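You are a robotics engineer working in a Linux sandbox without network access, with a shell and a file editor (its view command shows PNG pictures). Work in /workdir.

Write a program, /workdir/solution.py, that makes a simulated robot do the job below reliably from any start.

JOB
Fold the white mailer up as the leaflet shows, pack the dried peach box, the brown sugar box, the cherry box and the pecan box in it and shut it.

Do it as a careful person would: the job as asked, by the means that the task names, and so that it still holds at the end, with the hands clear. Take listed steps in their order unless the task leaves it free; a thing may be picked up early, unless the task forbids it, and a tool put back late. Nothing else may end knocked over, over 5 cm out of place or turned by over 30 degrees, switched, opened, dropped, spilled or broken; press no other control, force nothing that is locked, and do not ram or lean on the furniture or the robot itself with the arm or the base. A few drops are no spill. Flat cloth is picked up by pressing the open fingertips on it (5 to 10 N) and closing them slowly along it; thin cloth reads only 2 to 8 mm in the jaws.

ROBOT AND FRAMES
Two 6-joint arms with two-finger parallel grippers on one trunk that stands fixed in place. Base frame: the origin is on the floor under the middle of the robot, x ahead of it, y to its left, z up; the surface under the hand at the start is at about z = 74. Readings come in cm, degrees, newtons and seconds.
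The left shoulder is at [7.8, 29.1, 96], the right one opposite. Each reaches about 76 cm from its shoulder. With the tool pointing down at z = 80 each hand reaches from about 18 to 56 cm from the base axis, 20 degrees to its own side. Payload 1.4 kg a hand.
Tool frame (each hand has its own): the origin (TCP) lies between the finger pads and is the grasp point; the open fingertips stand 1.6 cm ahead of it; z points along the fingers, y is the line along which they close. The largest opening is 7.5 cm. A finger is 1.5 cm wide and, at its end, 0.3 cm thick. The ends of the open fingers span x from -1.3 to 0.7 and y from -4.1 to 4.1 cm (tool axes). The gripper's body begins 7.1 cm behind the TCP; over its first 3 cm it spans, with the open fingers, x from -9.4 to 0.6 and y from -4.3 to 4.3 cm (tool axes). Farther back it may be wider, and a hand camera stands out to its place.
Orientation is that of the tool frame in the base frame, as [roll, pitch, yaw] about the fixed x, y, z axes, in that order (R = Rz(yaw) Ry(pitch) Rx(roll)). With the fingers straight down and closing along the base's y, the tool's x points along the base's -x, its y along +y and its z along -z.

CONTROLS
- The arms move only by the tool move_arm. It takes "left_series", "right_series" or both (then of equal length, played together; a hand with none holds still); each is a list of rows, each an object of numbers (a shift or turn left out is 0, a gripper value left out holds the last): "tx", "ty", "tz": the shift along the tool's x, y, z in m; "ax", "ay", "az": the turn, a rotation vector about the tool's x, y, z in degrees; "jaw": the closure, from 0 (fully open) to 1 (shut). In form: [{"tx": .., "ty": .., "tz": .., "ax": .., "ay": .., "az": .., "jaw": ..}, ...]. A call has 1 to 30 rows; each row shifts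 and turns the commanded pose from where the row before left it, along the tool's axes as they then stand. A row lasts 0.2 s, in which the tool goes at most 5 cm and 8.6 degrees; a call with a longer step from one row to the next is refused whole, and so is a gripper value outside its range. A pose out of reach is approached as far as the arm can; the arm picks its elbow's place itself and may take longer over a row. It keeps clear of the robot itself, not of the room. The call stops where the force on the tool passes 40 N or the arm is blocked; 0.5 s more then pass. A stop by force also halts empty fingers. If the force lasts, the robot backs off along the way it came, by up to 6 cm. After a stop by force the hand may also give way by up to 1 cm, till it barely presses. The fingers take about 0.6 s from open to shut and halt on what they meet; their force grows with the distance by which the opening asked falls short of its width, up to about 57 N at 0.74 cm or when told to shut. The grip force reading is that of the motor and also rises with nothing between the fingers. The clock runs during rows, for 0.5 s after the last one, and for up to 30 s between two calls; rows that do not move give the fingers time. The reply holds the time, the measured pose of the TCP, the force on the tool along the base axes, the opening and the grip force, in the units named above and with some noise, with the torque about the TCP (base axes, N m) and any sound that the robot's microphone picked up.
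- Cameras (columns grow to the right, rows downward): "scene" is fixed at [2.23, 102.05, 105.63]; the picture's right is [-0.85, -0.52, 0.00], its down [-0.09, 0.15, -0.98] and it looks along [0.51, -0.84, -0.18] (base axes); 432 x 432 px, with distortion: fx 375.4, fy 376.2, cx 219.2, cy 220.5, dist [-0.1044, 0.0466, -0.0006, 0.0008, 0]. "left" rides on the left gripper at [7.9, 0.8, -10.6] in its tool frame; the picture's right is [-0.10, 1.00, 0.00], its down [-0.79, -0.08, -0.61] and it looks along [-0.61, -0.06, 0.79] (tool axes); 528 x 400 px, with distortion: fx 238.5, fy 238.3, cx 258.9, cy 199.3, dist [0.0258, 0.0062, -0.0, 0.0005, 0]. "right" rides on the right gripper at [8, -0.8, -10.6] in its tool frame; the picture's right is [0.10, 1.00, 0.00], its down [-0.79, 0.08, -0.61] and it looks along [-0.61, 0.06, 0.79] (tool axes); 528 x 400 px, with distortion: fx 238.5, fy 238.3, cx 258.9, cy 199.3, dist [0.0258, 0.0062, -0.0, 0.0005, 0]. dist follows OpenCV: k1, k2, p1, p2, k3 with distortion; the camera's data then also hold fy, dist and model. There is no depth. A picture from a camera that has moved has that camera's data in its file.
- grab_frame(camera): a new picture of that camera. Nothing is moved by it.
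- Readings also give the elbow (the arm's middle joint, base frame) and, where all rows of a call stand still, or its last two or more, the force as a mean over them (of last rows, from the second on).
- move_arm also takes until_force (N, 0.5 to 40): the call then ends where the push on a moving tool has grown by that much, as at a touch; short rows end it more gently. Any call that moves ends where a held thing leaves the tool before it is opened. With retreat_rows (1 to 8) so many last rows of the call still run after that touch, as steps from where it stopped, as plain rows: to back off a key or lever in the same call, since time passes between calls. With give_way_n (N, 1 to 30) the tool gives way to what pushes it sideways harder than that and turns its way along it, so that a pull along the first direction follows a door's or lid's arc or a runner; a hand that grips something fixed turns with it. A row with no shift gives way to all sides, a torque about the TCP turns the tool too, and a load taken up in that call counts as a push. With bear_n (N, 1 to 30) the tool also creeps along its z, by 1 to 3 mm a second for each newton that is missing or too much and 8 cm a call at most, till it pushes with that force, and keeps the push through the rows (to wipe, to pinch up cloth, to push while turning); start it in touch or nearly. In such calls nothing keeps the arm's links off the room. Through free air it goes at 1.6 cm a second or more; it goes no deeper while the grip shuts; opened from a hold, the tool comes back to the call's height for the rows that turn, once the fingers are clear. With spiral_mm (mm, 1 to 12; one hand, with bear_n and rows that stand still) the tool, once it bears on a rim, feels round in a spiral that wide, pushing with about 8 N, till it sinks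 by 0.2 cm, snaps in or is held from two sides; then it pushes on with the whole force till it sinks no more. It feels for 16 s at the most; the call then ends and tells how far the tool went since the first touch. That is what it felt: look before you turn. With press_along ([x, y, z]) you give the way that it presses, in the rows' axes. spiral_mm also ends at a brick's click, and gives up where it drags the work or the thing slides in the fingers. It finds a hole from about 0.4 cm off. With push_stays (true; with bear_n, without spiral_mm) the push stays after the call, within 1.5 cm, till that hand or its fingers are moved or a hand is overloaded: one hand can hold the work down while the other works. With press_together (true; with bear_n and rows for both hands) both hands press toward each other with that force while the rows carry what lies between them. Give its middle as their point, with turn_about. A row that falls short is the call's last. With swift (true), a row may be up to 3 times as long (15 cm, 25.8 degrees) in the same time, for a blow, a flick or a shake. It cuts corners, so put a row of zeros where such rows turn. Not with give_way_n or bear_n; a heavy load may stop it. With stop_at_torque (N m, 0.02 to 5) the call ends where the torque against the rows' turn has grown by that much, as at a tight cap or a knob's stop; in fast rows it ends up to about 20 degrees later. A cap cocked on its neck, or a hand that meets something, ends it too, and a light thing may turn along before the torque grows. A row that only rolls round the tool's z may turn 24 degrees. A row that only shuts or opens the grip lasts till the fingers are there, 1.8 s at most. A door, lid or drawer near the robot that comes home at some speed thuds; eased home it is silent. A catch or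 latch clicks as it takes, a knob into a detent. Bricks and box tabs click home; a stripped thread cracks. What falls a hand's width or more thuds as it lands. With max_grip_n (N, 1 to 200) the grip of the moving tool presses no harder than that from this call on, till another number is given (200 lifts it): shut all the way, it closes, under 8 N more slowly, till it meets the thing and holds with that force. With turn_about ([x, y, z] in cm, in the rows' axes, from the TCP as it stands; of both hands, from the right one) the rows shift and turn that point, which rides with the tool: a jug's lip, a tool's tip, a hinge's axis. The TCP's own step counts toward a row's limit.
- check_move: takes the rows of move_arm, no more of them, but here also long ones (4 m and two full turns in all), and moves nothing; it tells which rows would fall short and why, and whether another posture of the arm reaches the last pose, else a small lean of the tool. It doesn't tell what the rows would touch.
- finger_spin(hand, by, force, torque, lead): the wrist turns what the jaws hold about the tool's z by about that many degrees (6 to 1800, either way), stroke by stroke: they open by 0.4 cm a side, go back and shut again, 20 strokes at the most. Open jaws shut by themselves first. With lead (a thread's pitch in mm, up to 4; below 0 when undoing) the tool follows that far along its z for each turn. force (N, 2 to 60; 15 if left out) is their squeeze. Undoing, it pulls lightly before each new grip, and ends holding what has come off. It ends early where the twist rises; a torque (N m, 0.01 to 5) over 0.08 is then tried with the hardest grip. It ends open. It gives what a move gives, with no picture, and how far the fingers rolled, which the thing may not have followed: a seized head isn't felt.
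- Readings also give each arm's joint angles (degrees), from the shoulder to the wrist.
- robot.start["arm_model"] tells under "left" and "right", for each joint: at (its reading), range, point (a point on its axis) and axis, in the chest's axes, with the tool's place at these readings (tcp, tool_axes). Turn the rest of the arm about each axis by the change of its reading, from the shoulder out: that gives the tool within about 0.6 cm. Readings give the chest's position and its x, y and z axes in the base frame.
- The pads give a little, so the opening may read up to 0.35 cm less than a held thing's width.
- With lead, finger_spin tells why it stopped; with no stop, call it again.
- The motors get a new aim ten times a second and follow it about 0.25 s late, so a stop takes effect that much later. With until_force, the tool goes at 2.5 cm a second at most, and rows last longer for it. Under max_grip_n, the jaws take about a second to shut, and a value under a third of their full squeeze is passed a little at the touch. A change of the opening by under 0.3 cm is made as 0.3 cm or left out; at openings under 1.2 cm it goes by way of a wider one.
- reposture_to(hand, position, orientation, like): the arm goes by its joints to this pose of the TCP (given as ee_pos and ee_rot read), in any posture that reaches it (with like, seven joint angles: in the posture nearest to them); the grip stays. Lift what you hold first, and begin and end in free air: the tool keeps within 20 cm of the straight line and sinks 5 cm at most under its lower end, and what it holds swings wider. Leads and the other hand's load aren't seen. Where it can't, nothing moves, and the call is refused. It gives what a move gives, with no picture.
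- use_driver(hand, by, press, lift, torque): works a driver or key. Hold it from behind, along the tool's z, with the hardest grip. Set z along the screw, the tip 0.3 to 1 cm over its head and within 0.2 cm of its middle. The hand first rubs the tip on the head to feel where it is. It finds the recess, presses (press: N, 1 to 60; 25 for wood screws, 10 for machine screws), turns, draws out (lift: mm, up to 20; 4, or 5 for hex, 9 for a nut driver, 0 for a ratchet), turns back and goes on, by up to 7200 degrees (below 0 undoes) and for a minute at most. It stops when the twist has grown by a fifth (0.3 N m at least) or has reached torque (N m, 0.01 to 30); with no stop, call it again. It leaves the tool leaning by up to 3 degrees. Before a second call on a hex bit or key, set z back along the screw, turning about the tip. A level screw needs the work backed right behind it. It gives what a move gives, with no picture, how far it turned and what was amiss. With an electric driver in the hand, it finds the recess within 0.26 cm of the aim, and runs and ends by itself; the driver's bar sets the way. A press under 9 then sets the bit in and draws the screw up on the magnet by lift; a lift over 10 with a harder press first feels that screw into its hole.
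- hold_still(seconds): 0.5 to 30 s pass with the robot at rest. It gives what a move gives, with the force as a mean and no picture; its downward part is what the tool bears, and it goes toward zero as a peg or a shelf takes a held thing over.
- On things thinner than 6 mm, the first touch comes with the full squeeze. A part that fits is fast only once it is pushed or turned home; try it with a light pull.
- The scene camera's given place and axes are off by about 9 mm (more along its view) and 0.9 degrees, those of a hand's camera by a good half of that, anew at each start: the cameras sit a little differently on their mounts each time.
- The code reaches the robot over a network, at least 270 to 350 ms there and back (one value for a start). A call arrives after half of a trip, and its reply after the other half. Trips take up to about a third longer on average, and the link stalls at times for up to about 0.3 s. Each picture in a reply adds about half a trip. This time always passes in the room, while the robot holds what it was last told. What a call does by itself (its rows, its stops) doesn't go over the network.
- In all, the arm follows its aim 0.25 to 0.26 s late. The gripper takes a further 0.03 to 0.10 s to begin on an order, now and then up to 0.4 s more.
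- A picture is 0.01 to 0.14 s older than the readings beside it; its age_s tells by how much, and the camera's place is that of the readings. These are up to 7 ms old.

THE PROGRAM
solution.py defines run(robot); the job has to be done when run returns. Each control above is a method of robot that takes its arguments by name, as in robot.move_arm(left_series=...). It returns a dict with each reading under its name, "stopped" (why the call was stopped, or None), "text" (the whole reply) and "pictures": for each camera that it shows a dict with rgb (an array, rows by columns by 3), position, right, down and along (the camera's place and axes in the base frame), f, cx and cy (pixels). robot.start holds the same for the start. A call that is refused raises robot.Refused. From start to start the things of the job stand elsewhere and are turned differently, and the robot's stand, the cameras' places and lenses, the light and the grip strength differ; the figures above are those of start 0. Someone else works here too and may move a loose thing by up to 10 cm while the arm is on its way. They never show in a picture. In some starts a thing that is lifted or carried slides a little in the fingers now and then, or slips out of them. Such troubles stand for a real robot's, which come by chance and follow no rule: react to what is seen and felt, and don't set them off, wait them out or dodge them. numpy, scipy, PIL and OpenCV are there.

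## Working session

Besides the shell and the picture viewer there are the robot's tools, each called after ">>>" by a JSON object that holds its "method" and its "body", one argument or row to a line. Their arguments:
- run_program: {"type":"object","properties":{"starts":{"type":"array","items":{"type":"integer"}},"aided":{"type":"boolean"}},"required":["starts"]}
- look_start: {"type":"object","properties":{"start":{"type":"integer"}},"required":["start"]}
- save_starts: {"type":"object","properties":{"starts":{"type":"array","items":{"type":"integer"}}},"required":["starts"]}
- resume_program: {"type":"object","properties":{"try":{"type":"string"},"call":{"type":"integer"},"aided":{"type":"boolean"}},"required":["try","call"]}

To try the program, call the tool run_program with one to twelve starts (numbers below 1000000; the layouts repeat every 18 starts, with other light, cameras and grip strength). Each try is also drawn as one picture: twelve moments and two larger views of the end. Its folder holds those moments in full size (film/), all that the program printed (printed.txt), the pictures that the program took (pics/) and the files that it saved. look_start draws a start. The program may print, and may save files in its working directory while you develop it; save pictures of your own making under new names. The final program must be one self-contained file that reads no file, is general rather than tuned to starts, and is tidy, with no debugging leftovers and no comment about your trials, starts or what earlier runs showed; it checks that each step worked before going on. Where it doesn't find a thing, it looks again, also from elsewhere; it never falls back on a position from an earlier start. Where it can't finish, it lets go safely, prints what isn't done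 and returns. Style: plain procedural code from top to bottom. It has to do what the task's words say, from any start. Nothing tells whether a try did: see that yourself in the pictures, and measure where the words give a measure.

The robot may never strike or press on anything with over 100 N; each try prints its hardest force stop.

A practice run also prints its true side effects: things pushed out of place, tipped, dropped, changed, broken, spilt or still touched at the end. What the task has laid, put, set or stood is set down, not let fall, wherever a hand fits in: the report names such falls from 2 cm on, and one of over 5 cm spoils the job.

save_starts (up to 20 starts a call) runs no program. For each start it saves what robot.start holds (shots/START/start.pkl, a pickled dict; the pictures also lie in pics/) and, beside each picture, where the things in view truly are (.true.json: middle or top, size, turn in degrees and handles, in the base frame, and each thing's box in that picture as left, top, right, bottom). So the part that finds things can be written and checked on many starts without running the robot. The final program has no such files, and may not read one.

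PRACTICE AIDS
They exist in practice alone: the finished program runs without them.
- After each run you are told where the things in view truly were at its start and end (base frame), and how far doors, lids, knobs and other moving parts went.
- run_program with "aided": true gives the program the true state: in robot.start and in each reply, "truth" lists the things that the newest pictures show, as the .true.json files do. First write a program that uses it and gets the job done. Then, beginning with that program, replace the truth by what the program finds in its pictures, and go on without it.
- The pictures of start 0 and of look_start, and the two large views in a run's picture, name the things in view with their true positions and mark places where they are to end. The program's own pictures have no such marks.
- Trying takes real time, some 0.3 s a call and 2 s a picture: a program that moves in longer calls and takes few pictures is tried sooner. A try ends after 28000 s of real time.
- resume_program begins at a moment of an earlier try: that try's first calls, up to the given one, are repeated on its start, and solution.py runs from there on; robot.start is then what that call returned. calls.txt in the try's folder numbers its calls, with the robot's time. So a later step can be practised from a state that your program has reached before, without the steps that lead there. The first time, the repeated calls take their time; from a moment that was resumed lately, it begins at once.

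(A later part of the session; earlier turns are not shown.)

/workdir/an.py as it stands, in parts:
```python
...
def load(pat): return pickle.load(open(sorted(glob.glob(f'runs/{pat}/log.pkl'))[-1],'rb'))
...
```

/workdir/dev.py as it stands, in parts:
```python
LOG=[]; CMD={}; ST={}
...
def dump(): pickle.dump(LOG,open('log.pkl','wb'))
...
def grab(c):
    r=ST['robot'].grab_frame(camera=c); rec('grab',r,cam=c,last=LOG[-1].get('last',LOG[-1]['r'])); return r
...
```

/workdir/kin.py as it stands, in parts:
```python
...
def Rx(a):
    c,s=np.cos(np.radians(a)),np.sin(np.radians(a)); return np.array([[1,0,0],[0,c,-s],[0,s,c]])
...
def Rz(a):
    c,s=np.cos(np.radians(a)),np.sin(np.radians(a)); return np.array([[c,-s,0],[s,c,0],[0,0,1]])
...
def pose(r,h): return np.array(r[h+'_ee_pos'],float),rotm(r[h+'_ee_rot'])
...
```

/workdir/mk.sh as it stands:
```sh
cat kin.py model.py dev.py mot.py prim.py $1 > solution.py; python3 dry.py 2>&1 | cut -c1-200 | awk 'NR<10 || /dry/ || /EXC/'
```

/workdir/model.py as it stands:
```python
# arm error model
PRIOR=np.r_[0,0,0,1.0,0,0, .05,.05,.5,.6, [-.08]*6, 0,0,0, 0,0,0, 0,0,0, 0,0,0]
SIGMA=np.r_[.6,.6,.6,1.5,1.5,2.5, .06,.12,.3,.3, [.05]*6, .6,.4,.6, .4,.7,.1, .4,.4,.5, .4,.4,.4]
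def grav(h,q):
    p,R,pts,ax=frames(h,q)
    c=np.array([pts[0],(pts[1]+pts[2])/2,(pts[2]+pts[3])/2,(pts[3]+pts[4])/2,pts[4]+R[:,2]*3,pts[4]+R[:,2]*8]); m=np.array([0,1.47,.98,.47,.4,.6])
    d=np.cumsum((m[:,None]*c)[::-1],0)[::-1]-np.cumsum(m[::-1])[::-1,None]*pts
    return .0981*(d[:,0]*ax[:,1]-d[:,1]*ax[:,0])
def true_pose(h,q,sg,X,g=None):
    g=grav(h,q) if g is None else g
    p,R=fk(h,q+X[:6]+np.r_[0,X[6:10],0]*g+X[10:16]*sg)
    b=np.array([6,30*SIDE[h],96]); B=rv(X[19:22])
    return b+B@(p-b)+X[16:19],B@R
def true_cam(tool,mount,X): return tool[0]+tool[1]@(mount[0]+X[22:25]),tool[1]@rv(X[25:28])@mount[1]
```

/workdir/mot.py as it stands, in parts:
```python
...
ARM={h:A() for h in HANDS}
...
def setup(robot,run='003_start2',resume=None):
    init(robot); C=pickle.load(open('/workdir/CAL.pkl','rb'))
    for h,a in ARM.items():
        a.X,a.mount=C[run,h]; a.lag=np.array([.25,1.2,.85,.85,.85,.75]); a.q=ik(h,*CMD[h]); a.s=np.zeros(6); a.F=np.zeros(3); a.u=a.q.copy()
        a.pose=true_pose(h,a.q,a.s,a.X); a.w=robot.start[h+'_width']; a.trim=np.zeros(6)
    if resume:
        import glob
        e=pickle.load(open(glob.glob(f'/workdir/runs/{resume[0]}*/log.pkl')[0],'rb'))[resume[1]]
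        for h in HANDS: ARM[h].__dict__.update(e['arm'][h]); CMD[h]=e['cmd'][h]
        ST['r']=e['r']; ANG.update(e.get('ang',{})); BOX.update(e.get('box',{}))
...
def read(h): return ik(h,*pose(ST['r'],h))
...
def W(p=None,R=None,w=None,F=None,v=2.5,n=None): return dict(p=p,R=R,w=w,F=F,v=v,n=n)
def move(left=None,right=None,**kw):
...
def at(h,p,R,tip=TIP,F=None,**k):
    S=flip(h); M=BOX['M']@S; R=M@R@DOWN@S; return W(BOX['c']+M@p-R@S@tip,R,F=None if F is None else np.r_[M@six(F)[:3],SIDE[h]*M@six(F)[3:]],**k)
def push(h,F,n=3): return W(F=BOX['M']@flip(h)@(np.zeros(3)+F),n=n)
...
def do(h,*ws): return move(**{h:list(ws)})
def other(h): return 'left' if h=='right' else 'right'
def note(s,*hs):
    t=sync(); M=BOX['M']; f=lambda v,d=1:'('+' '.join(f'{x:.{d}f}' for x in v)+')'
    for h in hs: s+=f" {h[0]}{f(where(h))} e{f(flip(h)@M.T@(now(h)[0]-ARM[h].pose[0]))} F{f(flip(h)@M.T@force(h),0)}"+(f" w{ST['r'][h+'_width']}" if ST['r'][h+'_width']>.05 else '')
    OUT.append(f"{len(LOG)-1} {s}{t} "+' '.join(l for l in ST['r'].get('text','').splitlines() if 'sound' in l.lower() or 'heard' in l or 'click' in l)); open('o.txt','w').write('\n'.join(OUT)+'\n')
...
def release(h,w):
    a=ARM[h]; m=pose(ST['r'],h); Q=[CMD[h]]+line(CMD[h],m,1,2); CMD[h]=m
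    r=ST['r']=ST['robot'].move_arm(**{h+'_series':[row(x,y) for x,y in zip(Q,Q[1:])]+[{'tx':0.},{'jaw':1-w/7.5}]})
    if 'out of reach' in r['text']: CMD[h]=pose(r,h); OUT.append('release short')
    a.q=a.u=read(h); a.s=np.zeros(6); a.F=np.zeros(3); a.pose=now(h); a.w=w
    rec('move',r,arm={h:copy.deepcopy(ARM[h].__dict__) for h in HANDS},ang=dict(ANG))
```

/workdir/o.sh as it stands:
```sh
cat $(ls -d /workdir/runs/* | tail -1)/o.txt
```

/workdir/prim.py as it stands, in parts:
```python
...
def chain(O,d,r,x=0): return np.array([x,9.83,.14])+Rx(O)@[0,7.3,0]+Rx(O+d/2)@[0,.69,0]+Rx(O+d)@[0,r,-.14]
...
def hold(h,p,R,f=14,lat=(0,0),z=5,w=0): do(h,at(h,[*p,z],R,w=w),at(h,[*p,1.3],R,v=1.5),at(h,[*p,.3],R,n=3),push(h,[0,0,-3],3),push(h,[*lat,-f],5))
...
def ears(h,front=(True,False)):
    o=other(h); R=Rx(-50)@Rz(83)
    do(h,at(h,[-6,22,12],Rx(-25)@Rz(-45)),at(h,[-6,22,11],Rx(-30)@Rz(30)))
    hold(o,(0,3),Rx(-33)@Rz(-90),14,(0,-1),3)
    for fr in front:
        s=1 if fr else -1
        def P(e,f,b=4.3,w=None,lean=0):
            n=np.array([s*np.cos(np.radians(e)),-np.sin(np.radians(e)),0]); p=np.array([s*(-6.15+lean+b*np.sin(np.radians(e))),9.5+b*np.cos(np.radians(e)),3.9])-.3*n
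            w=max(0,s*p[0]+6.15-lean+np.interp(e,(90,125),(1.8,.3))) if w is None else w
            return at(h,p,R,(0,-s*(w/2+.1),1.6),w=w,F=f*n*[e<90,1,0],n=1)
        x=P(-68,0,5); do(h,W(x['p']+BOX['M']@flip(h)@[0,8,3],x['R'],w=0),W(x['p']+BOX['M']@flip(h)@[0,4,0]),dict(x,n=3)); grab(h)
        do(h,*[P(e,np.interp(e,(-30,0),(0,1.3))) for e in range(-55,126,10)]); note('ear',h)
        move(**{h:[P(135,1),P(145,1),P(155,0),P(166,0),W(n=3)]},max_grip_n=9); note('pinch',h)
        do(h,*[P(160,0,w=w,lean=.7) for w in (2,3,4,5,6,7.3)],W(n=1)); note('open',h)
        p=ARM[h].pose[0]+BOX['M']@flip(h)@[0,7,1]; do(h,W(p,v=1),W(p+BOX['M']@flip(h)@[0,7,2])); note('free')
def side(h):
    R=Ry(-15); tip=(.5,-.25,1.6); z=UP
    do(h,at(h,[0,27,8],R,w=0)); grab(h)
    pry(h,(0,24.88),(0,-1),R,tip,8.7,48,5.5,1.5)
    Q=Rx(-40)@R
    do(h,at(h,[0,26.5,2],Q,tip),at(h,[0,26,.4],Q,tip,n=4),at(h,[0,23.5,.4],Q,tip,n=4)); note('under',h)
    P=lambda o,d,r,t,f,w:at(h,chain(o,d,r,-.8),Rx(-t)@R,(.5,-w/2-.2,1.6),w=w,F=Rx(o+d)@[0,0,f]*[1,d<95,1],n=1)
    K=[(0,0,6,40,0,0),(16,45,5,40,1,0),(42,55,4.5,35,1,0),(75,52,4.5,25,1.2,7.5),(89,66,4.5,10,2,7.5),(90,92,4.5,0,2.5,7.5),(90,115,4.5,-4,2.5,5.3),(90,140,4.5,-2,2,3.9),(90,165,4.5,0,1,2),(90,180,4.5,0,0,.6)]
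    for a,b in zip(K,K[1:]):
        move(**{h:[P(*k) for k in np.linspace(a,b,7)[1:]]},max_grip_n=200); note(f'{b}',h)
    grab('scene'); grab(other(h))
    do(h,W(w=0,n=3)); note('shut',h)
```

```bash
cd /workdir; python3 - <<'E'
s=open('prim.py').read()
s=s.replace("do(h,*[P(160,0,w=w,lean=.7) for w in (2,3,4,5,6,7.3)],W(n=1))","move(**{h:[P(160,0,w=w,lean=l) for w,l in ((2,0),(3,.3),(4,.6),(5,1),(6,1.3),(7.3,1.6),(7.3,1.8))]},max_grip_n=200)")
s=s.replace("""    o=other(h); R=Rx(-50)@Rz(83)
    do(h,at(h,[-6,22,12],Rx(-25)@Rz(-45)),at(h,[-6,22,11],Rx(-30)@Rz(30)))
    hold(o,(0,3),Rx(-33)@Rz(-90),14,(0,-1),3)
""","""    o=other(h); R=Rx(-50)@Rz(83)
    if len(front)>1:
        do(h,at(h,[-6,22,12],Rx(-25)@Rz(-45)),at(h,[-6,22,11],Rx(-30)@Rz(30)))
        hold(o,(0,2),Rx(-30)@Rz(-90),15,(0,-1.5),3)
""").replace("(0,1.3))","(0,2))")
a=s.index("    P=lambda o,d,r,t,f,w"); b=s.index("    grab('scene'); grab(other(h))")
s=s[:a]+'''    P=lambda o,d,r,t,fy,fz:at(h,chain(o,d,r,-.8),Rx(-t)@R,(.5,-.2,1.6),F=[0,fy,fz],n=1)
    K=[(0,0,5.5,40,0,0),(14,45,5.2,42,-1,1),(40,60,5,45,-1.5,0),(72,75,5,45,-1.5,-1.5),(84,92,5,45,-1.5,-3)]
    for a,b in zip(K,K[1:]):
        do(h,*[P(*k) for k in np.linspace(a,b,7)[1:]]); note(f'{b}',h)
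    do(h,*[at(h,chain(84,92,5,-.8),Rx(-45)@R,(.5,-w/2-.2,1.6),w=w,n=1) for w in (2,4,6,7.5,7.5)]); note('open',h)
    def P(o,d,r,fy):
        a=chain(o,d,r,-.8); b=np.array([-.8,9.83,.14])+Rx(o)@[0,7.3-min(r,3.8),-.14]; w=np.linalg.norm(a-b)
        return at(h,(a+b)/2,Rx(np.degrees(np.arctan2(b[2]-a[2],b[1]-a[1])))@R,(.5,0,1.6),w=w,F=[0,fy,-4*np.sin(np.radians(d))],n=1)
    K=[(85,92,5,-2),(91,95,4,-4),(91,120,3.8,-4),(91,145,3.8,-4),(91,165,3.8,-3.5),(91,180,3.8,-3)]
    for a,b in zip(K,K[1:]):
        do(h,*[P(*k) for k in np.linspace(a,b,6)[1:]]); note(f'{b}',h)
'''+s[b:]
s=s.replace("at(h,[0,23.5,.4],Q,tip,n=4)","at(h,[0,22.8,.4],Q,tip,n=4)")
open('prim.py','w').write(s)
E
cat > e19.py <<'E'
def main(robot):
    setup(robot,resume=('048',57)); h='left'; move(left=W(n=1),max_grip_n=200); ears(h,(False,)); side(h); release(h,3); note('free')
E
sh mk.sh e19.py
```

```text
dry ok 31
```

>>> {"method": "resume_program", "body": {
  "try": "048_start2",
  "call": 57,
  "aided": true
}}

```text
start 2: the program ran to its end; ended at 220 s after 32 calls; force stops 0; side effects: gift is still touched; gift left inner is still touched; picture: runs/050_start2/film.png
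truly, at the start (base frame, cm): white mailer middle [39.0, 1.5, 74.1], turned -98.0 degrees; dried peach box middle [56.1, 38.4, 75.2], turned -106.0 degrees; white mailer inside top [39.4, 1.5, 74.3], turned -98.0 degrees; brown sugar box middle [49.1, -33.2, 75.2], turned 78.0 degrees; cherry box middle [35.1, 34.0, 75.0], turned 117.0 degrees; pecan box middle [29.1, -28.4, 75.0], turned 1.0 degrees; white mailer left front ear middle [31.1, 15.0, 74.1], turned to -0.0 degrees (shut 90.0, open 0.0); white mailer right front ear middle [27.8, -9.3, 74.1], turned to -0.0 degrees (shut 90.0, open 0.0); white mailer left outer wall middle [40.9, 14.9, 74.1], turned to 0.0 degrees (shut 90.0, open 0.0); white mailer left wall top middle [41.4, 18.8, 74.1], turned to 0.0 degrees (shut 90.0, open 0.0); white mailer front wall middle [29.4, 2.8, 74.1], turned to 0.0 degrees (shut 90.0, open 0.0); white mailer left inner wall middle [41.9, 22.7, 74.1], turned to 0.0 degrees (shut 90.0, open 0.0); white mailer right outer wall middle [37.2, -11.9, 74.1], turned to -0.0 degrees (shut 90.0, open 0.0); white mailer right wall top middle [36.7, -15.8, 74.1], turned to 0.0 degrees (shut 90.0, open 0.0); white mailer right inner wall middle [36.2, -19.7, 74.1], turned to 0.0 degrees (shut 90.0, open 0.0); white mailer left back ear middle [50.3, 12.4, 74.1], turned to 0.0 degrees (shut 90.0, open 0.0)
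truly, at the end (base frame, cm): white mailer middle [41.7, -0.4, 74.1], turned -102.0 degrees; dried peach box middle [56.1, 38.4, 75.2], turned -106.0 degrees; white mailer inside top [42.0, -0.4, 74.3], turned -102.0 degrees; cherry box middle [35.1, 34.0, 75.0], turned 117.0 degrees; pecan box middle [29.1, -28.4, 75.0], turned 1.0 degrees; white mailer left inner wall middle [43.3, 7.1, 78.7], turned to 98.3 degrees (shut 90.0, open 0.0); white mailer left wall top middle [43.7, 9.1, 81.7], turned to 53.7 degrees (shut 90.0, open 0.0); white mailer left outer wall middle [43.7, 9.3, 77.8], turned to 89.0 degrees (shut 90.0, open 0.0); white mailer left front ear middle [39.7, 9.8, 78.1], turned to 89.3 degrees (shut 90.0, open 0.0); white mailer front wall middle [35.0, 1.1, 77.7], turned to 79.5 degrees (shut 90.0, open 0.0); white mailer back wall middle [49.4, -2.0, 77.4], turned to 60.9 degrees (shut 90.0, open 0.0); white mailer right outer wall middle [38.8, -13.6, 74.2], turned to 0.3 degrees (shut 90.0, open 0.0); white mailer right front ear middle [31.3, -10.4, 77.4], turned to -27.2 degrees (shut 90.0, open 0.0); white mailer left back ear middle [52.3, 9.9, 77.0], turned to -8.6 degrees (shut 90.0, open 0.0); white mailer right back ear middle [47.1, -14.0, 77.0], turned to -8.6 degrees (shut 90.0, open 0.0); white mailer lid middle [56.8, -3.6, 82.0], turned to -46.9 degrees (shut 90.0, open 0.0)
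truly, parts that move: white mailer left front ear turns from 90 (shut) to 0 (open) degrees: -0 at the start, -0 to 106.2 on the way, 89.3 at the end; white mailer right front ear turns from 90 (shut) to 0 (open) degrees: -0 at the start, -35.9 to -0 on the way, -27.2 at the end; white mailer left outer wall turns from 90 (shut) to 0 (open) degrees: 0 at the start, 0 to 93.3 on the way, 89 at the end; white mailer left wall top turns from 90 (shut) to 0 (open) degrees: 0 at the start, 0 to 68.1 on the way, 53.7 at the end; white mailer front wall turns from 90 (shut) to 0 (open) degrees: 0 at the start, 0 to 81.2 on the way, 79.5 at the end; white mailer left inner wall turns from 90 (shut) to 0 (open) degrees: 0 at the start, 0 to 98.3 on the way, 98.3 at the end; white mailer right outer wall turns from 90 (shut) to 0 (open) degrees: -0 at the start, -0 to 0.4 on the way, 0.3 at the end; white mailer right wall top turns from 90 (shut) to 0 (open) degrees: 0 at the start, 0 to 0 on the way, 0 at the end
```

```bash
cd /workdir; sh o.sh
```

```text
4 ear l(3.7 7.3 4.0) e(-0.3 -0.1 -0.1) F(1 -1 0) w4.05 L=-42 lfe=85 M[40.3, -0.2, 74.1] -1 t0 
5 pinch l(4.6 5.8 4.0) e(-0.4 0.0 0.0) F(1 -0 -0) w1.55 B=81 L=-51 lbe=-33 lW=19 rbe=-33 M[40.7, -0.4, 74.1] -4 t0 
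6 open l(3.8 5.8 4.5) e(-0.9 0.1 0.3) F(3 -2 -2) w7.25 F=78 B=62 L=-47 lfe=89 lbe=-13 lW=16 rfe=-24 rbe=-9 M[41.6, -0.3, 74.2] -11 t0 
7 free B=63 lfe=85 lbe=-9 rfe=-25 rbe=-9 M[41.7, -0.3, 74.1] -12 t0 
11 touch4 l(0.2 26.1 0.1) e(-0.3 1.0 -0.0) F(0 -8 -4) 
12 touch4 l(0.2 26.2 0.1) e(-0.3 1.0 -0.0) F(1 -10 -4) 
13 touch2.7 l(0.3 25.2 0.2) e(-0.3 -0.0 0.1) F(0 -8 -3) M[41.6, -0.4, 74.1] -12 t0 
15 load l(0.3 25.1 0.1) e(0.0 -0.1 -0.0) F(-0 -5 -5) 
16 pry l(0.3 22.0 6.4) e(-0.0 -0.2 -0.2) F(-0 -4 -3) lt=36 lI=20 
17 free B=64 lt=13 lI=5 
18 under l(0.2 23.5 0.2) e(-0.3 0.4 -0.1) F(1 -2 -2) 
19 (14, 45, 5.2, 42, -1, 1) l(-0.4 20.6 6.5) e(-0.1 0.1 -0.2) F(0 -2 0) lO=13 lt=30 lI=15 
20 (40, 60, 5, 45, -1.5, 0) l(-0.5 15.1 10.3) e(-0.2 -0.0 -0.1) F(0 -1 0) lO=47 
21 (72, 75, 5, 45, -1.5, -1.5) l(-0.9 7.9 10.2) e(-0.6 -0.1 -0.3) F(0 -1 -1) lfe=89 lO=87 lt=33 
22 (84, 92, 5, 45, -1.5, -3) l(-0.9 5.4 8.0) e(-0.4 0.0 -0.3) F(0 -2 -3) B=61 lfe=106 lbe=-9 lO=93 lt=68 lI=18 rfe=-26 rbe=-9 M[41.7, -0.4, 74.1] -12 t0 
23 open l(-1.1 4.4 10.1) e(-0.7 -3.4 4.2) F(1 5 -9) w7.35 lfe=89 lO=87 lt=64 lI=52 rfe=-25 
24 (91, 95, 4, -4) l(-0.9 4.6 9.2) e(-0.5 -2.9 3.3) F(2 -1 -10) w6.3 lt=62 lI=60 
25 (91, 120, 3.8, -4) l(-0.9 4.8 7.5) e(-0.5 -2.9 2.5) F(2 0 -7) w4.6 lO=88 lt=60 lI=73 rfe=-26 
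26 (91, 145, 3.8, -4) l(-0.8 5.2 6.4) e(-0.4 -3.0 2.1) F(2 -0 -7) w3.25 F=79 lt=59 lI=78 rfe=-27 
27 (91, 165, 3.8, -3.5) l(-0.4 5.7 4.8) e(-0.1 -3.1 0.9) F(1 1 -3) w1.88 lO=89 lt=56 lI=90 
28 (91, 180, 3.8, -3) l(-0.3 6.1 4.4) e(-0.0 -3.1 0.7) F(1 2 -2) w1.0 lt=55 lI=92 
31 shut l(-0.3 6.4 4.3) e(0.0 -2.9 0.5) F(1 1 -1) F=79 lt=55 lI=89 
32 free lt=54 lI=98 
```

```bash
cd /workdir; python3 - <<'E'
s=open('prim.py').read()
a=s.index("        x=P(-68,0,5)"); b=s.index("        do(h,*[P(e,np.interp")
s=s[:a]+"        do(h,at(h,[-12.3*s,21,6],R,w=0),at(h,[-12.3*s,16,4.3],R),at(h,[-11.7*s,12.5,4.3],R,n=3)); grab(h)\n"+s[b:]
s=s.replace("range(-55,126,10)","range(-45,126,10)")
a=s.index("    P=lambda o,d,r,t,fy,fz"); b=s.index("    def P(o,d,r,fy)")
s=s[:a]+'''    P=lambda o,d,r,t,fy,fz,w:at(h,chain(o,d,r,-.8),Rx(-t)@R,(.5,-w/2-.2,1.6),w=w,F=[0,fy,fz],n=1)
    K=[(0,0,5.5,40,0,0,0),(14,45,5.2,40,-1,1,0),(45,48,4.8,35,-1.5,0,0),(75,52,4.6,22,-1.5,-1,7.5),(86,75,4.6,30,-1.5,-2,7.5),(88,92,4.6,38,-1.5,-3,7.5)]
    for a,b in zip(K,K[1:]):
        do(h,*[P(*k) for k in np.linspace(a,b,7)[1:]]); note(f'{b}',h)
'''+s[b:]
s=s.replace("(85,92,5,-2),(91,95,4,-4)","(86,92,4.6,-2),(91,98,4.2,-4)")
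open('prim.py','w').write(s)
E
sh mk.sh e19.py
```

```text
dry ok 31
```

>>> {"method": "resume_program", "body": {
  "try": "048_start2",
  "call": 57,
  "aided": true
}}

```text
start 2: the program ran to its end; ended at 220 s after 32 calls; force stops 0; side effects: gift is still touched; gift left inner is still touched; picture: runs/051_start2/film.png
truly, at the start (base frame, cm): white mailer middle [39.0, 1.5, 74.1], turned -98.0 degrees; dried peach box middle [56.1, 38.4, 75.2], turned -106.0 degrees; white mailer inside top [39.4, 1.5, 74.3], turned -98.0 degrees; brown sugar box middle [49.1, -33.2, 75.2], turned 78.0 degrees; cherry box middle [35.1, 34.0, 75.0], turned 117.0 degrees; pecan box middle [29.1, -28.4, 75.0], turned 1.0 degrees; white mailer left front ear middle [31.1, 15.0, 74.1], turned to -0.0 degrees (shut 90.0, open 0.0); white mailer right front ear middle [27.8, -9.3, 74.1], turned to -0.0 degrees (shut 90.0, open 0.0); white mailer left outer wall middle [40.9, 14.9, 74.1], turned to 0.0 degrees (shut 90.0, open 0.0); white mailer left wall top middle [41.4, 18.8, 74.1], turned to 0.0 degrees (shut 90.0, open 0.0); white mailer front wall middle [29.4, 2.8, 74.1], turned to 0.0 degrees (shut 90.0, open 0.0); white mailer left inner wall middle [41.9, 22.7, 74.1], turned to 0.0 degrees (shut 90.0, open 0.0); white mailer right outer wall middle [37.2, -11.9, 74.1], turned to -0.0 degrees (shut 90.0, open 0.0); white mailer right wall top middle [36.7, -15.8, 74.1], turned to 0.0 degrees (shut 90.0, open 0.0); white mailer right inner wall middle [36.2, -19.7, 74.1], turned to 0.0 degrees (shut 90.0, open 0.0); white mailer left back ear middle [50.3, 12.4, 74.1], turned to 0.0 degrees (shut 90.0, open 0.0)
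truly, at the end (base frame, cm): white mailer middle [40.1, -0.1, 74.1], turned -89.0 degrees; dried peach box middle [56.1, 38.4, 75.2], turned -106.0 degrees; white mailer inside top [40.5, -0.1, 74.3], turned -89.0 degrees; cherry box middle [35.1, 34.0, 75.0], turned 117.0 degrees; pecan box middle [29.1, -28.4, 75.0], turned 1.0 degrees; white mailer left inner wall middle [40.0, 8.1, 78.3], turned to 98.2 degrees (shut 90.0, open 0.0); white mailer left outer wall middle [39.9, 9.8, 77.8], turned to 89.0 degrees (shut 90.0, open 0.0); white mailer left wall top middle [40.0, 9.6, 81.6], turned to 64.1 degrees (shut 90.0, open 0.0); white mailer left front ear middle [36.1, 9.4, 78.0], turned to 89.4 degrees (shut 90.0, open 0.0); white mailer left back ear middle [43.8, 9.5, 78.0], turned to 89.4 degrees (shut 90.0, open 0.0); white mailer front wall middle [33.5, -0.1, 77.7], turned to 82.9 degrees (shut 90.0, open 0.0); white mailer back wall middle [46.7, 0.0, 77.8], turned to 82.9 degrees (shut 90.0, open 0.0); white mailer right outer wall middle [40.3, -13.6, 74.2], turned to 0.0 degrees (shut 90.0, open 0.0); white mailer right front ear middle [32.0, -11.9, 77.4], turned to -35.9 degrees (shut 90.0, open 0.0); white mailer right back ear middle [48.5, -11.6, 77.4], turned to -37.8 degrees (shut 90.0, open 0.0); white mailer left lid wing middle [51.1, 11.3, 85.8], turned to 21.4 degrees (shut 90.0, open 0.0)
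truly, parts that move: white mailer left front ear turns from 90 (shut) to 0 (open) degrees: -0 at the start, -0 to 94.4 on the way, 89.4 at the end; white mailer right front ear turns from 90 (shut) to 0 (open) degrees: -0 at the start, -35.9 to -0 on the way, -35.9 at the end; white mailer left outer wall turns from 90 (shut) to 0 (open) degrees: 0 at the start, 0 to 90.8 on the way, 89 at the end; white mailer left wall top turns from 90 (shut) to 0 (open) degrees: 0 at the start, 0 to 73.8 on the way, 64.1 at the end; white mailer front wall turns from 90 (shut) to 0 (open) degrees: 0 at the start, 0 to 82.9 on the way, 82.9 at the end; white mailer left inner wall turns from 90 (shut) to 0 (open) degrees: 0 at the start, 0 to 111.4 on the way, 98.2 at the end; white mailer right outer wall turns from 90 (shut) to 0 (open) degrees: -0 at the start, -0 to -0 on the way, 0 at the end; white mailer right wall top turns from 90 (shut) to 0 (open) degrees: 0 at the start, 0 to 0 on the way, 0 at the end
```

```bash
cd /workdir; sh o.sh
```

```text
4 ear l(4.5 7.4 4.1) e(0.0 0.3 -0.0) F(0 -3 -1) w4.03 B=88 L=-44 lfe=85 lbe=123 
5 pinch l(5.9 6.0 3.9) e(0.2 0.6 -0.0) F(0 -3 -1) w1.65 B=86 L=-46 lbe=161 lW=28 
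6 open l(6.2 5.9 3.9) e(-0.1 0.6 -0.3) F(1 -2 -1) w7.33 B=83 lbe=134 
7 free B=82 lbe=84 lW=21 
11 touch4 l(0.1 25.5 0.1) e(-0.4 0.4 -0.0) F(1 -7 -5) 
13 load l(0.0 25.1 0.2) e(-0.0 -0.4 0.0) F(-0 -5 -4) 
14 pry l(0.0 21.9 6.5) e(-0.0 -0.3 -0.1) F(-0 -4 -2) lt=35 lI=20 
15 free lt=12 lI=5 
16 under l(0.0 23.6 0.2) e(-0.4 0.5 -0.1) F(1 -3 -3) 
17 (14, 45, 5.2, 40, -1, 1, 0) l(-0.4 20.4 7.0) e(-0.0 -0.1 0.3) F(0 -2 -1) lO=14 lt=30 lI=15 
18 (45, 48, 4.8, 35, -1.5, 0, 0) l(-0.3 15.3 11.0) e(0.0 -0.1 0.3) F(1 -3 -3) lO=45 lt=32 lI=16 
19 (75, 52, 4.6, 22, -1.5, -1, 7.5) l(-0.5 11.9 10.7) e(-0.2 -0.7 0.4) F(0 -1 -3) w7.47 lfe=88 lbe=88 lO=81 lt=28 lI=14 
20 (86, 75, 4.6, 30, -1.5, -2, 7.5) l(-0.7 9.3 7.7) e(-0.4 0.2 -0.1) F(1 -3 -4) w7.47 lfe=90 lbe=90 lO=90 lt=47 lI=19 
21 (88, 92, 4.6, 38, -1.5, -3, 7.5) l(-0.8 8.4 5.4) e(-0.5 0.2 -0.3) F(0 -2 -2) w7.47 F=82 lfe=91 lbe=91 lt=58 lI=37 
22 (91, 98, 4.2, -4) l(-0.8 7.5 5.4) e(-0.5 -0.1 -0.2) F(0 -4 -4) w6.1 lfe=93 lbe=93 lt=65 lI=35 
23 (91, 120, 3.8, -4) l(-0.8 7.8 4.8) e(-0.5 -0.1 -0.1) F(0 -4 -5) w4.6 lfe=94 lbe=94 lt=72 lI=50 
left the tool
25 (91, 145, 3.8, -4) l(-0.9 8.3 4.1) e(-0.5 -0.1 -0.1) F(1 -4 -4) w3.2 B=82 lt=74 lI=73 
left the tool
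27 (91, 165, 3.8, -3.5) l(-0.9 8.9 3.7) e(-0.5 -0.0 -0.1) F(0 -3 -1) w1.85 F=83 lfe=92 lbe=92 lt=73 lI=94 
28 (91, 180, 3.8, -3) l(-0.9 9.2 3.7) e(-0.5 -0.2 -0.1) F(0 -2 1) w1.27 lt=70 lI=103 
31 shut l(-0.9 9.5 3.7) e(-0.5 -0.1 -0.1) F(0 -3 1) w0.85 B=83 lfe=90 lbe=90 lt=69 lI=111 M[40.1, -0.1, 74.1] 1 t0 
32 free lO=89 lt=64 lI=98 
```

```bash
cd /workdir; cat > e19.py <<'E'
def main(robot):
    setup(robot,resume=('051',28)); h='left'
    for g,fs in ((5,(6,10,14)),(9,(14,20,24)),(14,(24,30))):
        move(left=W(w=0,n=4),max_grip_n=g); note(f'g{g}',h)
        for f in fs:
            do(h,push(h,[0,-3,-f],4)); note(f'f{f}',h)
    do(h,push(h,[0,-3,0],6)); note('up',h)
    move(left=[W(w=w,n=1) for w in (1.3,1.6,2,2.5,3)],max_grip_n=200); note('free',h)
E
sh mk.sh e19.py
```

```text
dry ok 14
```

>>> {"method": "resume_program", "body": {
  "try": "051_start2",
  "call": 28,
  "aided": true
}}

```text
start 2: the program ran to its end; ended at 102 s after 13 calls; force stops 0; side effects: gift is still touched; gift left dust is still touched; picture: runs/052_start2/film.png
truly, at the start (base frame, cm): white mailer middle [39.0, 1.5, 74.1], turned -98.0 degrees; dried peach box middle [56.1, 38.4, 75.2], turned -106.0 degrees; white mailer inside top [39.4, 1.5, 74.3], turned -98.0 degrees; brown sugar box middle [49.1, -33.2, 75.2], turned 78.0 degrees; cherry box middle [35.1, 34.0, 75.0], turned 117.0 degrees; pecan box middle [29.1, -28.4, 75.0], turned 1.0 degrees; white mailer left front ear middle [31.1, 15.0, 74.1], turned to -0.0 degrees (shut 90.0, open 0.0); white mailer right front ear middle [27.8, -9.3, 74.1], turned to -0.0 degrees (shut 90.0, open 0.0); white mailer left outer wall middle [40.9, 14.9, 74.1], turned to 0.0 degrees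 (shut 90.0, open 0.0); white mailer left wall top middle [41.4, 18.8, 74.1], turned to 0.0 degrees (shut 90.0, open 0.0); white mailer front wall middle [29.4, 2.8, 74.1], turned to 0.0 degrees (shut 90.0, open 0.0); white mailer left inner wall middle [41.9, 22.7, 74.1], turned to 0.0 degrees (shut 90.0, open 0.0); white mailer right outer wall middle [37.2, -11.9, 74.1], turned to -0.0 degrees (shut 90.0, open 0.0); white mailer right wall top middle [36.7, -15.8, 74.1], turned to 0.0 degrees (shut 90.0, open 0.0); white mailer right inner wall middle [36.2, -19.7, 74.1], turned to 0.0 degrees (shut 90.0, open 0.0); white mailer left back ear middle [50.3, 12.4, 74.1], turned to 0.0 degrees (shut 90.0, open 0.0)
truly, at the end (base frame, cm): white mailer middle [40.0, 0.0, 74.1], turned -89.0 degrees; dried peach box middle [56.1, 38.4, 75.2], turned -106.0 degrees; white mailer inside top [40.4, 0.0, 74.3], turned -89.0 degrees; brown sugar box middle [49.1, -33.2, 75.2], turned 78.0 degrees; cherry box middle [35.1, 34.0, 75.0], turned 117.0 degrees; pecan box middle [29.1, -28.4, 75.0], turned 1.0 degrees; white mailer left lid wing middle [54.6, 11.3, 83.4], turned to 33.5 degrees (shut 90.0, open 0.0); white mailer front wall middle [30.8, -0.3, 76.0], turned to 30.2 degrees (shut 90.0, open 0.0); white mailer back wall middle [49.4, 0.2, 75.9], turned to 28.8 degrees (shut 90.0, open 0.0); white mailer right front ear middle [31.2, -12.5, 76.0], turned to 1.2 degrees (shut 90.0, open 0.0); white mailer left back ear middle [49.0, 12.4, 75.8], turned to 0.0 degrees (shut 90.0, open 0.0); white mailer right outer wall middle [40.3, -13.5, 74.2], turned to 0.3 degrees (shut 90.0, open 0.0); white mailer left front ear middle [30.6, 12.0, 75.9], turned to 0.0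 degrees (shut 90.0, open 0.0); white mailer left outer wall middle [39.7, 13.4, 74.2], turned to 0.4 degrees (shut 90.0, open 0.0); white mailer lid middle [56.1, 0.3, 82.5], turned to 25.5 degrees (shut 90.0, open 0.0); white mailer tuck flap middle [61.5, 0.4, 90.1], turned to 0.0 degrees (shut 90.0, open 0.0)
truly, parts that move: white mailer left front ear turns from 90 (shut) to 0 (open) degrees: -0 at the start, -0 to -0 on the way, 0 at the end; white mailer right front ear turns from 90 (shut) to 0 (open) degrees: -0 at the start, -0 to 4.3 on the way, 1.2 at the end; white mailer left outer wall turns from 90 (shut) to 0 (open) degrees: 0 at the start, 0 to 1.7 on the way, 0.4 at the end; white mailer left wall top turns from 90 (shut) to 0 (open) degrees: 0 at the start, 0 to 0 on the way, -0 at the end; white mailer front wall turns from 90 (shut) to 0 (open) degrees: 0 at the start, 0 to 71.7 on the way, 30.2 at the end; white mailer left inner wall turns from 90 (shut) to 0 (open) degrees: 0 at the start, 0 to 0 on the way, 0 at the end; white mailer right outer wall turns from 90 (shut) to 0 (open) degrees: -0 at the start, -0 to 2 on the way, 0.3 at the end; white mailer right wall top turns from 90 (shut) to 0 (open) degrees: 0 at the start, -0.1 to 0.5 on the way, 0.5 at the end
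```

```bash
cd /workdir; sh o.sh; head -3 runs/051*/calls.txt; tail -2 runs/051*/calls.txt
```

```text
1 g5 l(15.2 12.1 15.7) e(15.2 3.9 11.1) F(31 -89 -115) w0.28 F=30 B=42 L=9 lfe=0 lbe=0 lO=1 lW=35 rfe=1 M[39.9, -0.1, 74.1] 1 t0 
2 f6 l(15.3 11.9 15.3) e(15.3 3.8 10.7) F(29 -87 -116) w0.4 B=41 L=10 lW=33 
3 f10 l(15.7 11.9 14.9) e(15.8 3.7 10.3) F(28 -84 -117) w0.55 B=37 L=14 lW=34 
4 f14 l(16.4 11.9 14.2) e(16.4 3.7 9.6) F(28 -82 -118) w0.7 B=31 L=18 lW=35 
5 g9 l(16.5 11.8 14.1) e(16.5 3.7 9.5) F(28 -81 -118) w0.7 B=30 L=19 
6 f14 l(16.5 11.8 14.0) e(16.5 3.6 9.4) F(28 -81 -117) w0.7 B=29 L=20 
7 f20 l(17.3 11.7 12.7) e(17.3 3.5 8.2) F(26 -78 -118) w0.75 B=18 L=30 lW=37 
8 f24 l(17.7 11.6 11.7) e(17.7 3.4 7.2) F(25 -75 -119) w0.82 B=11 L=36 lW=39 
9 g14 l(17.7 11.7 11.7) e(17.7 3.4 7.2) F(25 -75 -119) w0.82 
10 f24 l(17.7 11.7 11.7) e(17.7 3.4 7.2) F(25 -75 -119) w0.82 
11 f30 l(18.0 11.7 10.3) e(17.9 3.4 5.9) F(23 -73 -120) w0.82 B=-0 L=47 
12 up l(14.8 12.4 15.5) e(14.9 4.3 10.8) F(31 -90 -115) w0.3 B=38 L=17 lW=33 M[40.0, -0.1, 74.2] 1 t0 
13 free l(15.2 12.6 17.8) e(15.3 4.6 13.1) F(37 -95 -113) w3.05 B=29 L=26 M[40.0, 0.0, 74.1] 1 t0 
1 0.2 s grab_frame
2 6.7 s move_arm
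3 9.1 s move_arm
88 218.2 s move_arm
89 220.2 s move_arm
```

```bash
cd /workdir; python3 - <<'E'
import pickle
s=open('mot.py').read()
s=s.replace("""e=pickle.load(open(glob.glob(f'/workdir/runs/{resume[0]}*/log.pkl')[0],'rb'))[resume[1]]""","""LOG[:]=pickle.load(open(glob.glob(f'/workdir/runs/{resume[0]}*/log.pkl')[0],'rb'))[:resume[1]+1]; e=[x for x in LOG if 'arm' in x][-1]""")
open('mot.py','w').write(s)
a=pickle.load(open('runs/048_start2/log.pkl','rb'))[:58]; b=pickle.load(open('runs/051_start2/log.pkl','rb'))
pickle.dump(a+b[1:],open('runs/051_start2/log.pkl','wb'))
E
sed -i "s/'051',28/'051',85/" e19.py; sh mk.sh e19.py
```

```text
dry ok 99
```

>>> {"method": "resume_program", "body": {
  "try": "051_start2",
  "call": 85,
  "aided": true
}}

```text
start 2: the program ran to its end; ended at 239 s after 14 calls; force stops 1, the hardest at 42 N; side effects: gift is still touched; gift left side is still touched; gift left inner is still touched; picture: runs/053_start2/film.png
truly, at the start (base frame, cm): white mailer middle [39.0, 1.5, 74.1], turned -98.0 degrees; dried peach box middle [56.1, 38.4, 75.2], turned -106.0 degrees; white mailer inside top [39.4, 1.5, 74.3], turned -98.0 degrees; brown sugar box middle [49.1, -33.2, 75.2], turned 78.0 degrees; cherry box middle [35.1, 34.0, 75.0], turned 117.0 degrees; pecan box middle [29.1, -28.4, 75.0], turned 1.0 degrees; white mailer left front ear middle [31.1, 15.0, 74.1], turned to -0.0 degrees (shut 90.0, open 0.0); white mailer right front ear middle [27.8, -9.3, 74.1], turned to -0.0 degrees (shut 90.0, open 0.0); white mailer left outer wall middle [40.9, 14.9, 74.1], turned to 0.0 degrees (shut 90.0, open 0.0); white mailer left wall top middle [41.4, 18.8, 74.1], turned to 0.0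 degrees (shut 90.0, open 0.0); white mailer front wall middle [29.4, 2.8, 74.1], turned to 0.0 degrees (shut 90.0, open 0.0); white mailer left inner wall middle [41.9, 22.7, 74.1], turned to 0.0 degrees (shut 90.0, open 0.0); white mailer right outer wall middle [37.2, -11.9, 74.1], turned to -0.0 degrees (shut 90.0, open 0.0); white mailer right wall top middle [36.7, -15.8, 74.1], turned to 0.0 degrees (shut 90.0, open 0.0); white mailer right inner wall middle [36.2, -19.7, 74.1], turned to 0.0 degrees (shut 90.0, open 0.0); white mailer left back ear middle [50.3, 12.4, 74.1], turned to 0.0 degrees (shut 90.0, open 0.0)
truly, at the end (base frame, cm): white mailer middle [40.2, -0.2, 74.1], turned -90.0 degrees; dried peach box middle [56.1, 38.4, 75.2], turned -106.0 degrees; white mailer inside top [40.6, -0.2, 74.3], turned -90.0 degrees; cherry box middle [35.1, 34.0, 75.0], turned 117.0 degrees; pecan box middle [29.1, -28.4, 75.0], turned 1.0 degrees; white mailer left front ear middle [36.4, 9.4, 78.0], turned to 89.5 degrees (shut 90.0, open 0.0); white mailer left inner wall middle [40.2, 8.6, 78.2], turned to 108.1 degrees (shut 90.0, open 0.0); white mailer left outer wall middle [40.2, 9.7, 77.8], turned to 89.6 degrees (shut 90.0, open 0.0); white mailer left wall top middle [40.2, 9.4, 81.6], turned to 64.3 degrees (shut 90.0, open 0.0); white mailer left back ear middle [44.1, 9.3, 78.0], turned to 89.5 degrees (shut 90.0, open 0.0); white mailer front wall middle [33.6, -0.1, 77.7], turned to 82.9 degrees (shut 90.0, open 0.0); white mailer back wall middle [46.8, -0.2, 77.8], turned to 82.4 degrees (shut 90.0, open 0.0); white mailer right outer wall middle [40.1, -13.7, 74.2], turned to 0.1 degrees (shut 90.0, open 0.0); white mailer right front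 ear middle [32.0, -11.9, 77.4], turned to -35.7 degrees (shut 90.0, open 0.0); white mailer right back ear middle [48.4, -11.9, 77.4], turned to -37.8 degrees (shut 90.0, open 0.0); white mailer left lid wing middle [51.6, 11.1, 85.8], turned to 21.3 degrees (shut 90.0, open 0.0)
truly, parts that move: white mailer left front ear turns from 90 (shut) to 0 (open) degrees: -0 at the start, -0 to 94.4 on the way, 89.5 at the end; white mailer right front ear turns from 90 (shut) to 0 (open) degrees: -0 at the start, -35.9 to -0 on the way, -35.7 at the end; white mailer left outer wall turns from 90 (shut) to 0 (open) degrees: 0 at the start, 0 to 90.8 on the way, 89.6 at the end; white mailer left wall top turns from 90 (shut) to 0 (open) degrees: 0 at the start, 0 to 73.8 on the way, 64.3 at the end; white mailer front wall turns from 90 (shut) to 0 (open) degrees: 0 at the start, 0 to 82.9 on the way, 82.9 at the end; white mailer left inner wall turns from 90 (shut) to 0 (open) degrees: 0 at the start, 0 to 112 on the way, 108.1 at the end; white mailer right outer wall turns from 90 (shut) to 0 (open) degrees: -0 at the start, -0 to 1.5 on the way, 0.1 at the end; white mailer right wall top turns from 90 (shut) to 0 (open) degrees: 0 at the start, 0 to 0 on the way, 0 at the end
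```

```bash
cd /workdir; sh o.sh
```

```text
86 g5 l(-0.9 9.2 3.7) e(-0.5 -0.2 -0.1) F(0 -2 1) w1.27 lt=70 lI=105 
87 f6 l(-0.9 9.1 3.6) e(-0.6 -0.2 -0.1) F(0 -2 -4) w1.27 
88 f10 l(-0.9 9.1 3.6) e(-0.5 -0.3 -0.1) F(0 -2 -8) w1.27 
89 f14 l(-0.9 9.0 3.4) e(-0.6 -0.4 -0.4) F(-0 -2 -11) w1.3 
90 g9 l(-0.9 9.0 3.1) e(-0.6 -0.3 -0.6) F(-0 -2 -10) w1.3 lfe=92 lbe=92 lI=105 
91 f14 l(-1.0 9.0 3.0) e(-0.6 -0.4 -0.8) F(-0 -2 -9) w1.3 lt=69 
left the tool
93 f20 l(-2.8 9.3 0.3) e(-2.3 -0.1 -3.4) F(-1 0 -4) w0.93 B=83 lfe=90 lbe=90 lt=68 lI=112 
94 f24 l(-2.8 9.2 0.3) e(-2.3 -0.1 -3.4) F(-1 0 -8) w0.93 
95 g14 l(-2.7 9.3 0.3) e(-2.3 -0.1 -3.4) F(-1 0 -8) w0.93 
96 f24 l(-2.7 9.3 0.3) e(-2.3 -0.1 -3.4) F(-1 0 -8) w0.9 
97 f30 l(-2.7 9.3 0.3) e(-2.3 -0.1 -3.4) F(-2 0 -14) w0.9 
98 up l(-2.6 9.4 0.9) e(-2.2 0.0 -2.9) F(0 -0 14) w0.93 rO=2 M[40.1, 0.0, 74.4] 1 t1 
EXC 99 Stop('stopped in row 2 (right hand): the force on the tool passed its limit at 42 N (the readings are from after the stop); the commanded pose is now the measured one []') main:344>move:163>send:187
```

```bash
cd /workdir; python3 - <<'E'
s=open('prim.py').read()
a=s.index("        move(**{h:[P(160,0,w=w,lean=l)"); b=s.index("        p=ARM[h].pose[0]+BOX")
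s=s[:a]+"        move(**{h:[at(h,[s*(l-6.29),6,3.9],R,(0,s*w/2,1.6),w=w,n=1) for w,l in ((2.4,0),(3.4,0),(4.4,0),(5.4,0),(6.4,0),(7.5,0),(7.5,.3),(7.5,.6),(7.5,.9),(7.5,.9))]},max_grip_n=200); note('open',h)\n        do(h,at(h,[s*-7,6,3.9],R,(0,s*3.75,1.6),n=5)); note('off',h)\n"+s[b:]
s=s.replace("    grab('scene'); grab(other(h))\n","")
open('prim.py','w').write(s)
E
cat > e19.py <<'E'
def main(robot):
    setup(robot,resume=('048',49)); h='left'; ears(h); side(h)
    do(h,push(h,[0,-3,-15],4)); note('f',h); do(h,push(h,[0,-3,0],4))
    move(left=[W(w=w,n=1) for w in (1.3,1.6,2,2.5,3)]); note('free',h)
E
sh mk.sh e19.py
```

```text
dry ok 89
```

>>> {"method": "resume_program", "body": {
  "try": "048_start2",
  "call": 49,
  "aided": true
}}

```text
start 2: the program ran to its end; ended at 226 s after 41 calls; force stops 0; side effects: gift is still touched; gift left side is still touched; gift left inner is still touched; picture: runs/054_start2/film.png
truly, at the start (base frame, cm): white mailer middle [39.0, 1.5, 74.1], turned -98.0 degrees; dried peach box middle [56.1, 38.4, 75.2], turned -106.0 degrees; white mailer inside top [39.4, 1.5, 74.3], turned -98.0 degrees; brown sugar box middle [49.1, -33.2, 75.2], turned 78.0 degrees; cherry box middle [35.1, 34.0, 75.0], turned 117.0 degrees; pecan box middle [29.1, -28.4, 75.0], turned 1.0 degrees; white mailer left front ear middle [31.1, 15.0, 74.1], turned to -0.0 degrees (shut 90.0, open 0.0); white mailer right front ear middle [27.8, -9.3, 74.1], turned to -0.0 degrees (shut 90.0, open 0.0); white mailer left outer wall middle [40.9, 14.9, 74.1], turned to 0.0 degrees (shut 90.0, open 0.0); white mailer left wall top middle [41.4, 18.8, 74.1], turned to 0.0 degrees (shut 90.0, open 0.0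); white mailer front wall middle [29.4, 2.8, 74.1], turned to 0.0 degrees (shut 90.0, open 0.0); white mailer left inner wall middle [41.9, 22.7, 74.1], turned to 0.0 degrees (shut 90.0, open 0.0); white mailer right outer wall middle [37.2, -11.9, 74.1], turned to -0.0 degrees (shut 90.0, open 0.0); white mailer right wall top middle [36.7, -15.8, 74.1], turned to 0.0 degrees (shut 90.0, open 0.0); white mailer right inner wall middle [36.2, -19.7, 74.1], turned to 0.0 degrees (shut 90.0, open 0.0); white mailer left back ear middle [50.3, 12.4, 74.1], turned to 0.0 degrees (shut 90.0, open 0.0)
truly, at the end (base frame, cm): white mailer middle [40.0, 0.0, 74.1], turned -89.0 degrees; dried peach box middle [56.1, 38.4, 75.2], turned -106.0 degrees; white mailer inside top [40.4, 0.0, 74.3], turned -89.0 degrees; cherry box middle [35.1, 34.0, 75.0], turned 117.0 degrees; pecan box middle [29.1, -28.4, 75.0], turned 1.0 degrees; white mailer left inner wall middle [39.8, 7.5, 78.7], turned to 93.4 degrees (shut 90.0, open 0.0); white mailer left outer wall middle [39.8, 9.8, 77.8], turned to 89.4 degrees (shut 90.0, open 0.0); white mailer left wall top middle [39.8, 9.5, 81.6], turned to 58.2 degrees (shut 90.0, open 0.0); white mailer left front ear middle [35.9, 9.4, 78.0], turned to 89.5 degrees (shut 90.0, open 0.0); white mailer left back ear middle [43.7, 9.5, 78.0], turned to 89.5 degrees (shut 90.0, open 0.0); white mailer front wall middle [33.4, -0.2, 77.7], turned to 82.8 degrees (shut 90.0, open 0.0); white mailer back wall middle [46.6, 0.1, 77.8], turned to 82.2 degrees (shut 90.0, open 0.0); white mailer right outer wall middle [40.2, -13.5, 74.2], turned to 0.0 degrees (shut 90.0, open 0.0); white mailer right front ear middle [32.0, -11.9, 77.4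], turned to -36.1 degrees (shut 90.0, open 0.0); white mailer right back ear middle [48.5, -11.6, 77.4], turned to -37.8 degrees (shut 90.0, open 0.0); white mailer left lid wing middle [51.0, 11.4, 85.8], turned to 21.5 degrees (shut 90.0, open 0.0)
truly, parts that move: white mailer left front ear turns from 90 (shut) to 0 (open) degrees: -0 at the start, -69.7 to 165.2 on the way, 89.5 at the end; white mailer right front ear turns from 90 (shut) to 0 (open) degrees: -0 at the start, -69.7 to 1.2 on the way, -36.1 at the end; white mailer left outer wall turns from 90 (shut) to 0 (open) degrees: 0 at the start, 0 to 90.9 on the way, 89.4 at the end; white mailer left wall top turns from 90 (shut) to 0 (open) degrees: 0 at the start, -0.1 to 73.9 on the way, 58.2 at the end; white mailer front wall turns from 90 (shut) to 0 (open) degrees: 0 at the start, 0 to 159.8 on the way, 82.8 at the end; white mailer left inner wall turns from 90 (shut) to 0 (open) degrees: 0 at the start, 0 to 111.3 on the way, 93.4 at the end; white mailer right outer wall turns from 90 (shut) to 0 (open) degrees: -0 at the start, -0 to 0.5 on the way, 0 at the end; white mailer right wall top turns from 90 (shut) to 0 (open) degrees: 0 at the start, 0 to 0.5 on the way, 0.4 at the end
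```

```bash
cd /workdir; sh o.sh
```

```text
54 ear l(-5.0 7.4 3.7) e(-0.2 -0.0 -0.0) F(0 -2 -0) w3.98 F=83 lfe=126 M[40.1, 0.0, 74.1] 0 t0 
55 pinch l(-6.1 5.8 3.5) e(-0.3 0.3 -0.3) F(0 -2 -0) w1.55 F=85 lfe=165 
56 open l(-2.7 5.7 4.0) e(-1.0 0.0 -0.3) F(2 -1 -0) w7.47 F=92 lfe=85 
57 off l(-3.6 5.8 4.0) e(-0.3 0.1 -0.2) F(-0 -0 -0) w7.45 F=84 
58 free 
61 ear l(4.5 7.3 4.0) e(-0.0 0.2 -0.1) F(-0 -3 -1) w4.03 B=88 lbe=123 
62 pinch l(5.9 6.0 3.9) e(0.2 0.7 -0.1) F(1 -4 -1) w1.65 B=85 L=-46 lbe=161 lW=28 
63 open l(3.9 6.6 4.1) e(1.9 0.3 0.5) F(-4 -0 -0) w7.45 F=81 B=86 lfe=84 lbe=82 lW=26 M[40.0, 0.0, 74.1] 1 t0 
64 off l(4.0 6.6 3.6) e(0.6 0.3 0.0) F(-1 -1 1) w7.47 B=83 lW=22 M[39.9, 0.0, 74.1] 1 t0 
65 free B=82 
69 touch4 l(0.1 25.1 0.1) e(-0.4 0.0 -0.0) F(1 -6 -5) L=-45 lfe=75 
71 load l(0.1 25.2 0.2) e(0.0 0.0 0.0) F(-0 -6 -5) 
72 pry l(0.1 21.8 6.5) e(0.0 -0.4 -0.1) F(-0 -4 -2) lt=38 lI=18 
73 free lt=14 lI=4 
74 under l(-0.1 23.6 0.3) e(-0.5 0.5 -0.0) F(2 -3 -3) 
75 (14, 45, 5.2, 40, -1, 1, 0) l(-0.2 20.5 6.9) e(0.1 0.0 0.2) F(0 -2 -1) lO=13 lt=33 lI=13 
76 (45, 48, 4.8, 35, -1.5, 0, 0) l(-0.2 15.2 11.0) e(0.1 -0.1 0.2) F(0 -2 -2) lfe=78 lO=44 lt=35 lI=14 
77 (75, 52, 4.6, 22, -1.5, -1, 7.5) l(-0.5 11.9 10.6) e(-0.2 -0.7 0.3) F(0 -1 -3) w7.5 lfe=87 lbe=87 lO=80 lt=32 lI=13 
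78 (86, 75, 4.6, 30, -1.5, -2, 7.5) l(-0.6 9.1 7.8) e(-0.3 -0.0 0.0) F(0 -1 -2) w7.5 lfe=90 lbe=90 lO=90 lt=48 lI=17 
79 (88, 92, 4.6, 38, -1.5, -3, 7.5) l(-0.6 8.4 5.6) e(-0.3 0.2 -0.1) F(1 -2 -3) w7.5 F=82 lfe=91 lbe=91 lt=59 lI=31 
80 (91, 98, 4.2, -4) l(-0.5 7.4 5.9) e(-0.1 -0.1 0.2) F(1 -5 -6) w6.17 lfe=94 lbe=94 lt=67 lI=27 
81 (91, 120, 3.8, -4) l(-0.5 7.8 5.1) e(-0.2 -0.0 0.2) F(1 -5 -6) w4.58 lbe=95 lt=73 lI=45 
left the tool
83 (91, 145, 3.8, -4) l(-0.6 8.3 4.3) e(-0.2 -0.1 0.1) F(0 -4 -3) w3.15 B=82 lt=74 lI=71 M[40.0, 0.0, 74.1] 1 t0 
left the tool
85 (91, 165, 3.8, -3.5) l(-0.7 8.9 4.0) e(-0.3 -0.0 0.1) F(1 -4 -3) w1.85 F=83 lfe=93 lbe=93 lt=73 lI=93 
86 (91, 180, 3.8, -3) l(-0.7 9.2 3.9) e(-0.3 -0.2 0.2) F(1 -3 -1) w1.35 lfe=92 lbe=92 lI=100 
87 shut l(-0.7 9.2 3.9) e(-0.3 -0.2 0.2) F(1 -3 -1) w1.23 lt=70 lI=104 
88 f l(-0.7 9.3 3.9) e(-0.3 -0.1 0.2) F(0 -3 -16) w0.85 B=83 lfe=90 lbe=90 lt=69 lI=111 
90 free l(-0.3 8.4 4.0) e(-0.0 -1.0 0.3) F(1 -2 -1) w3.05 B=82 lO=89 lt=58 lI=93 
```

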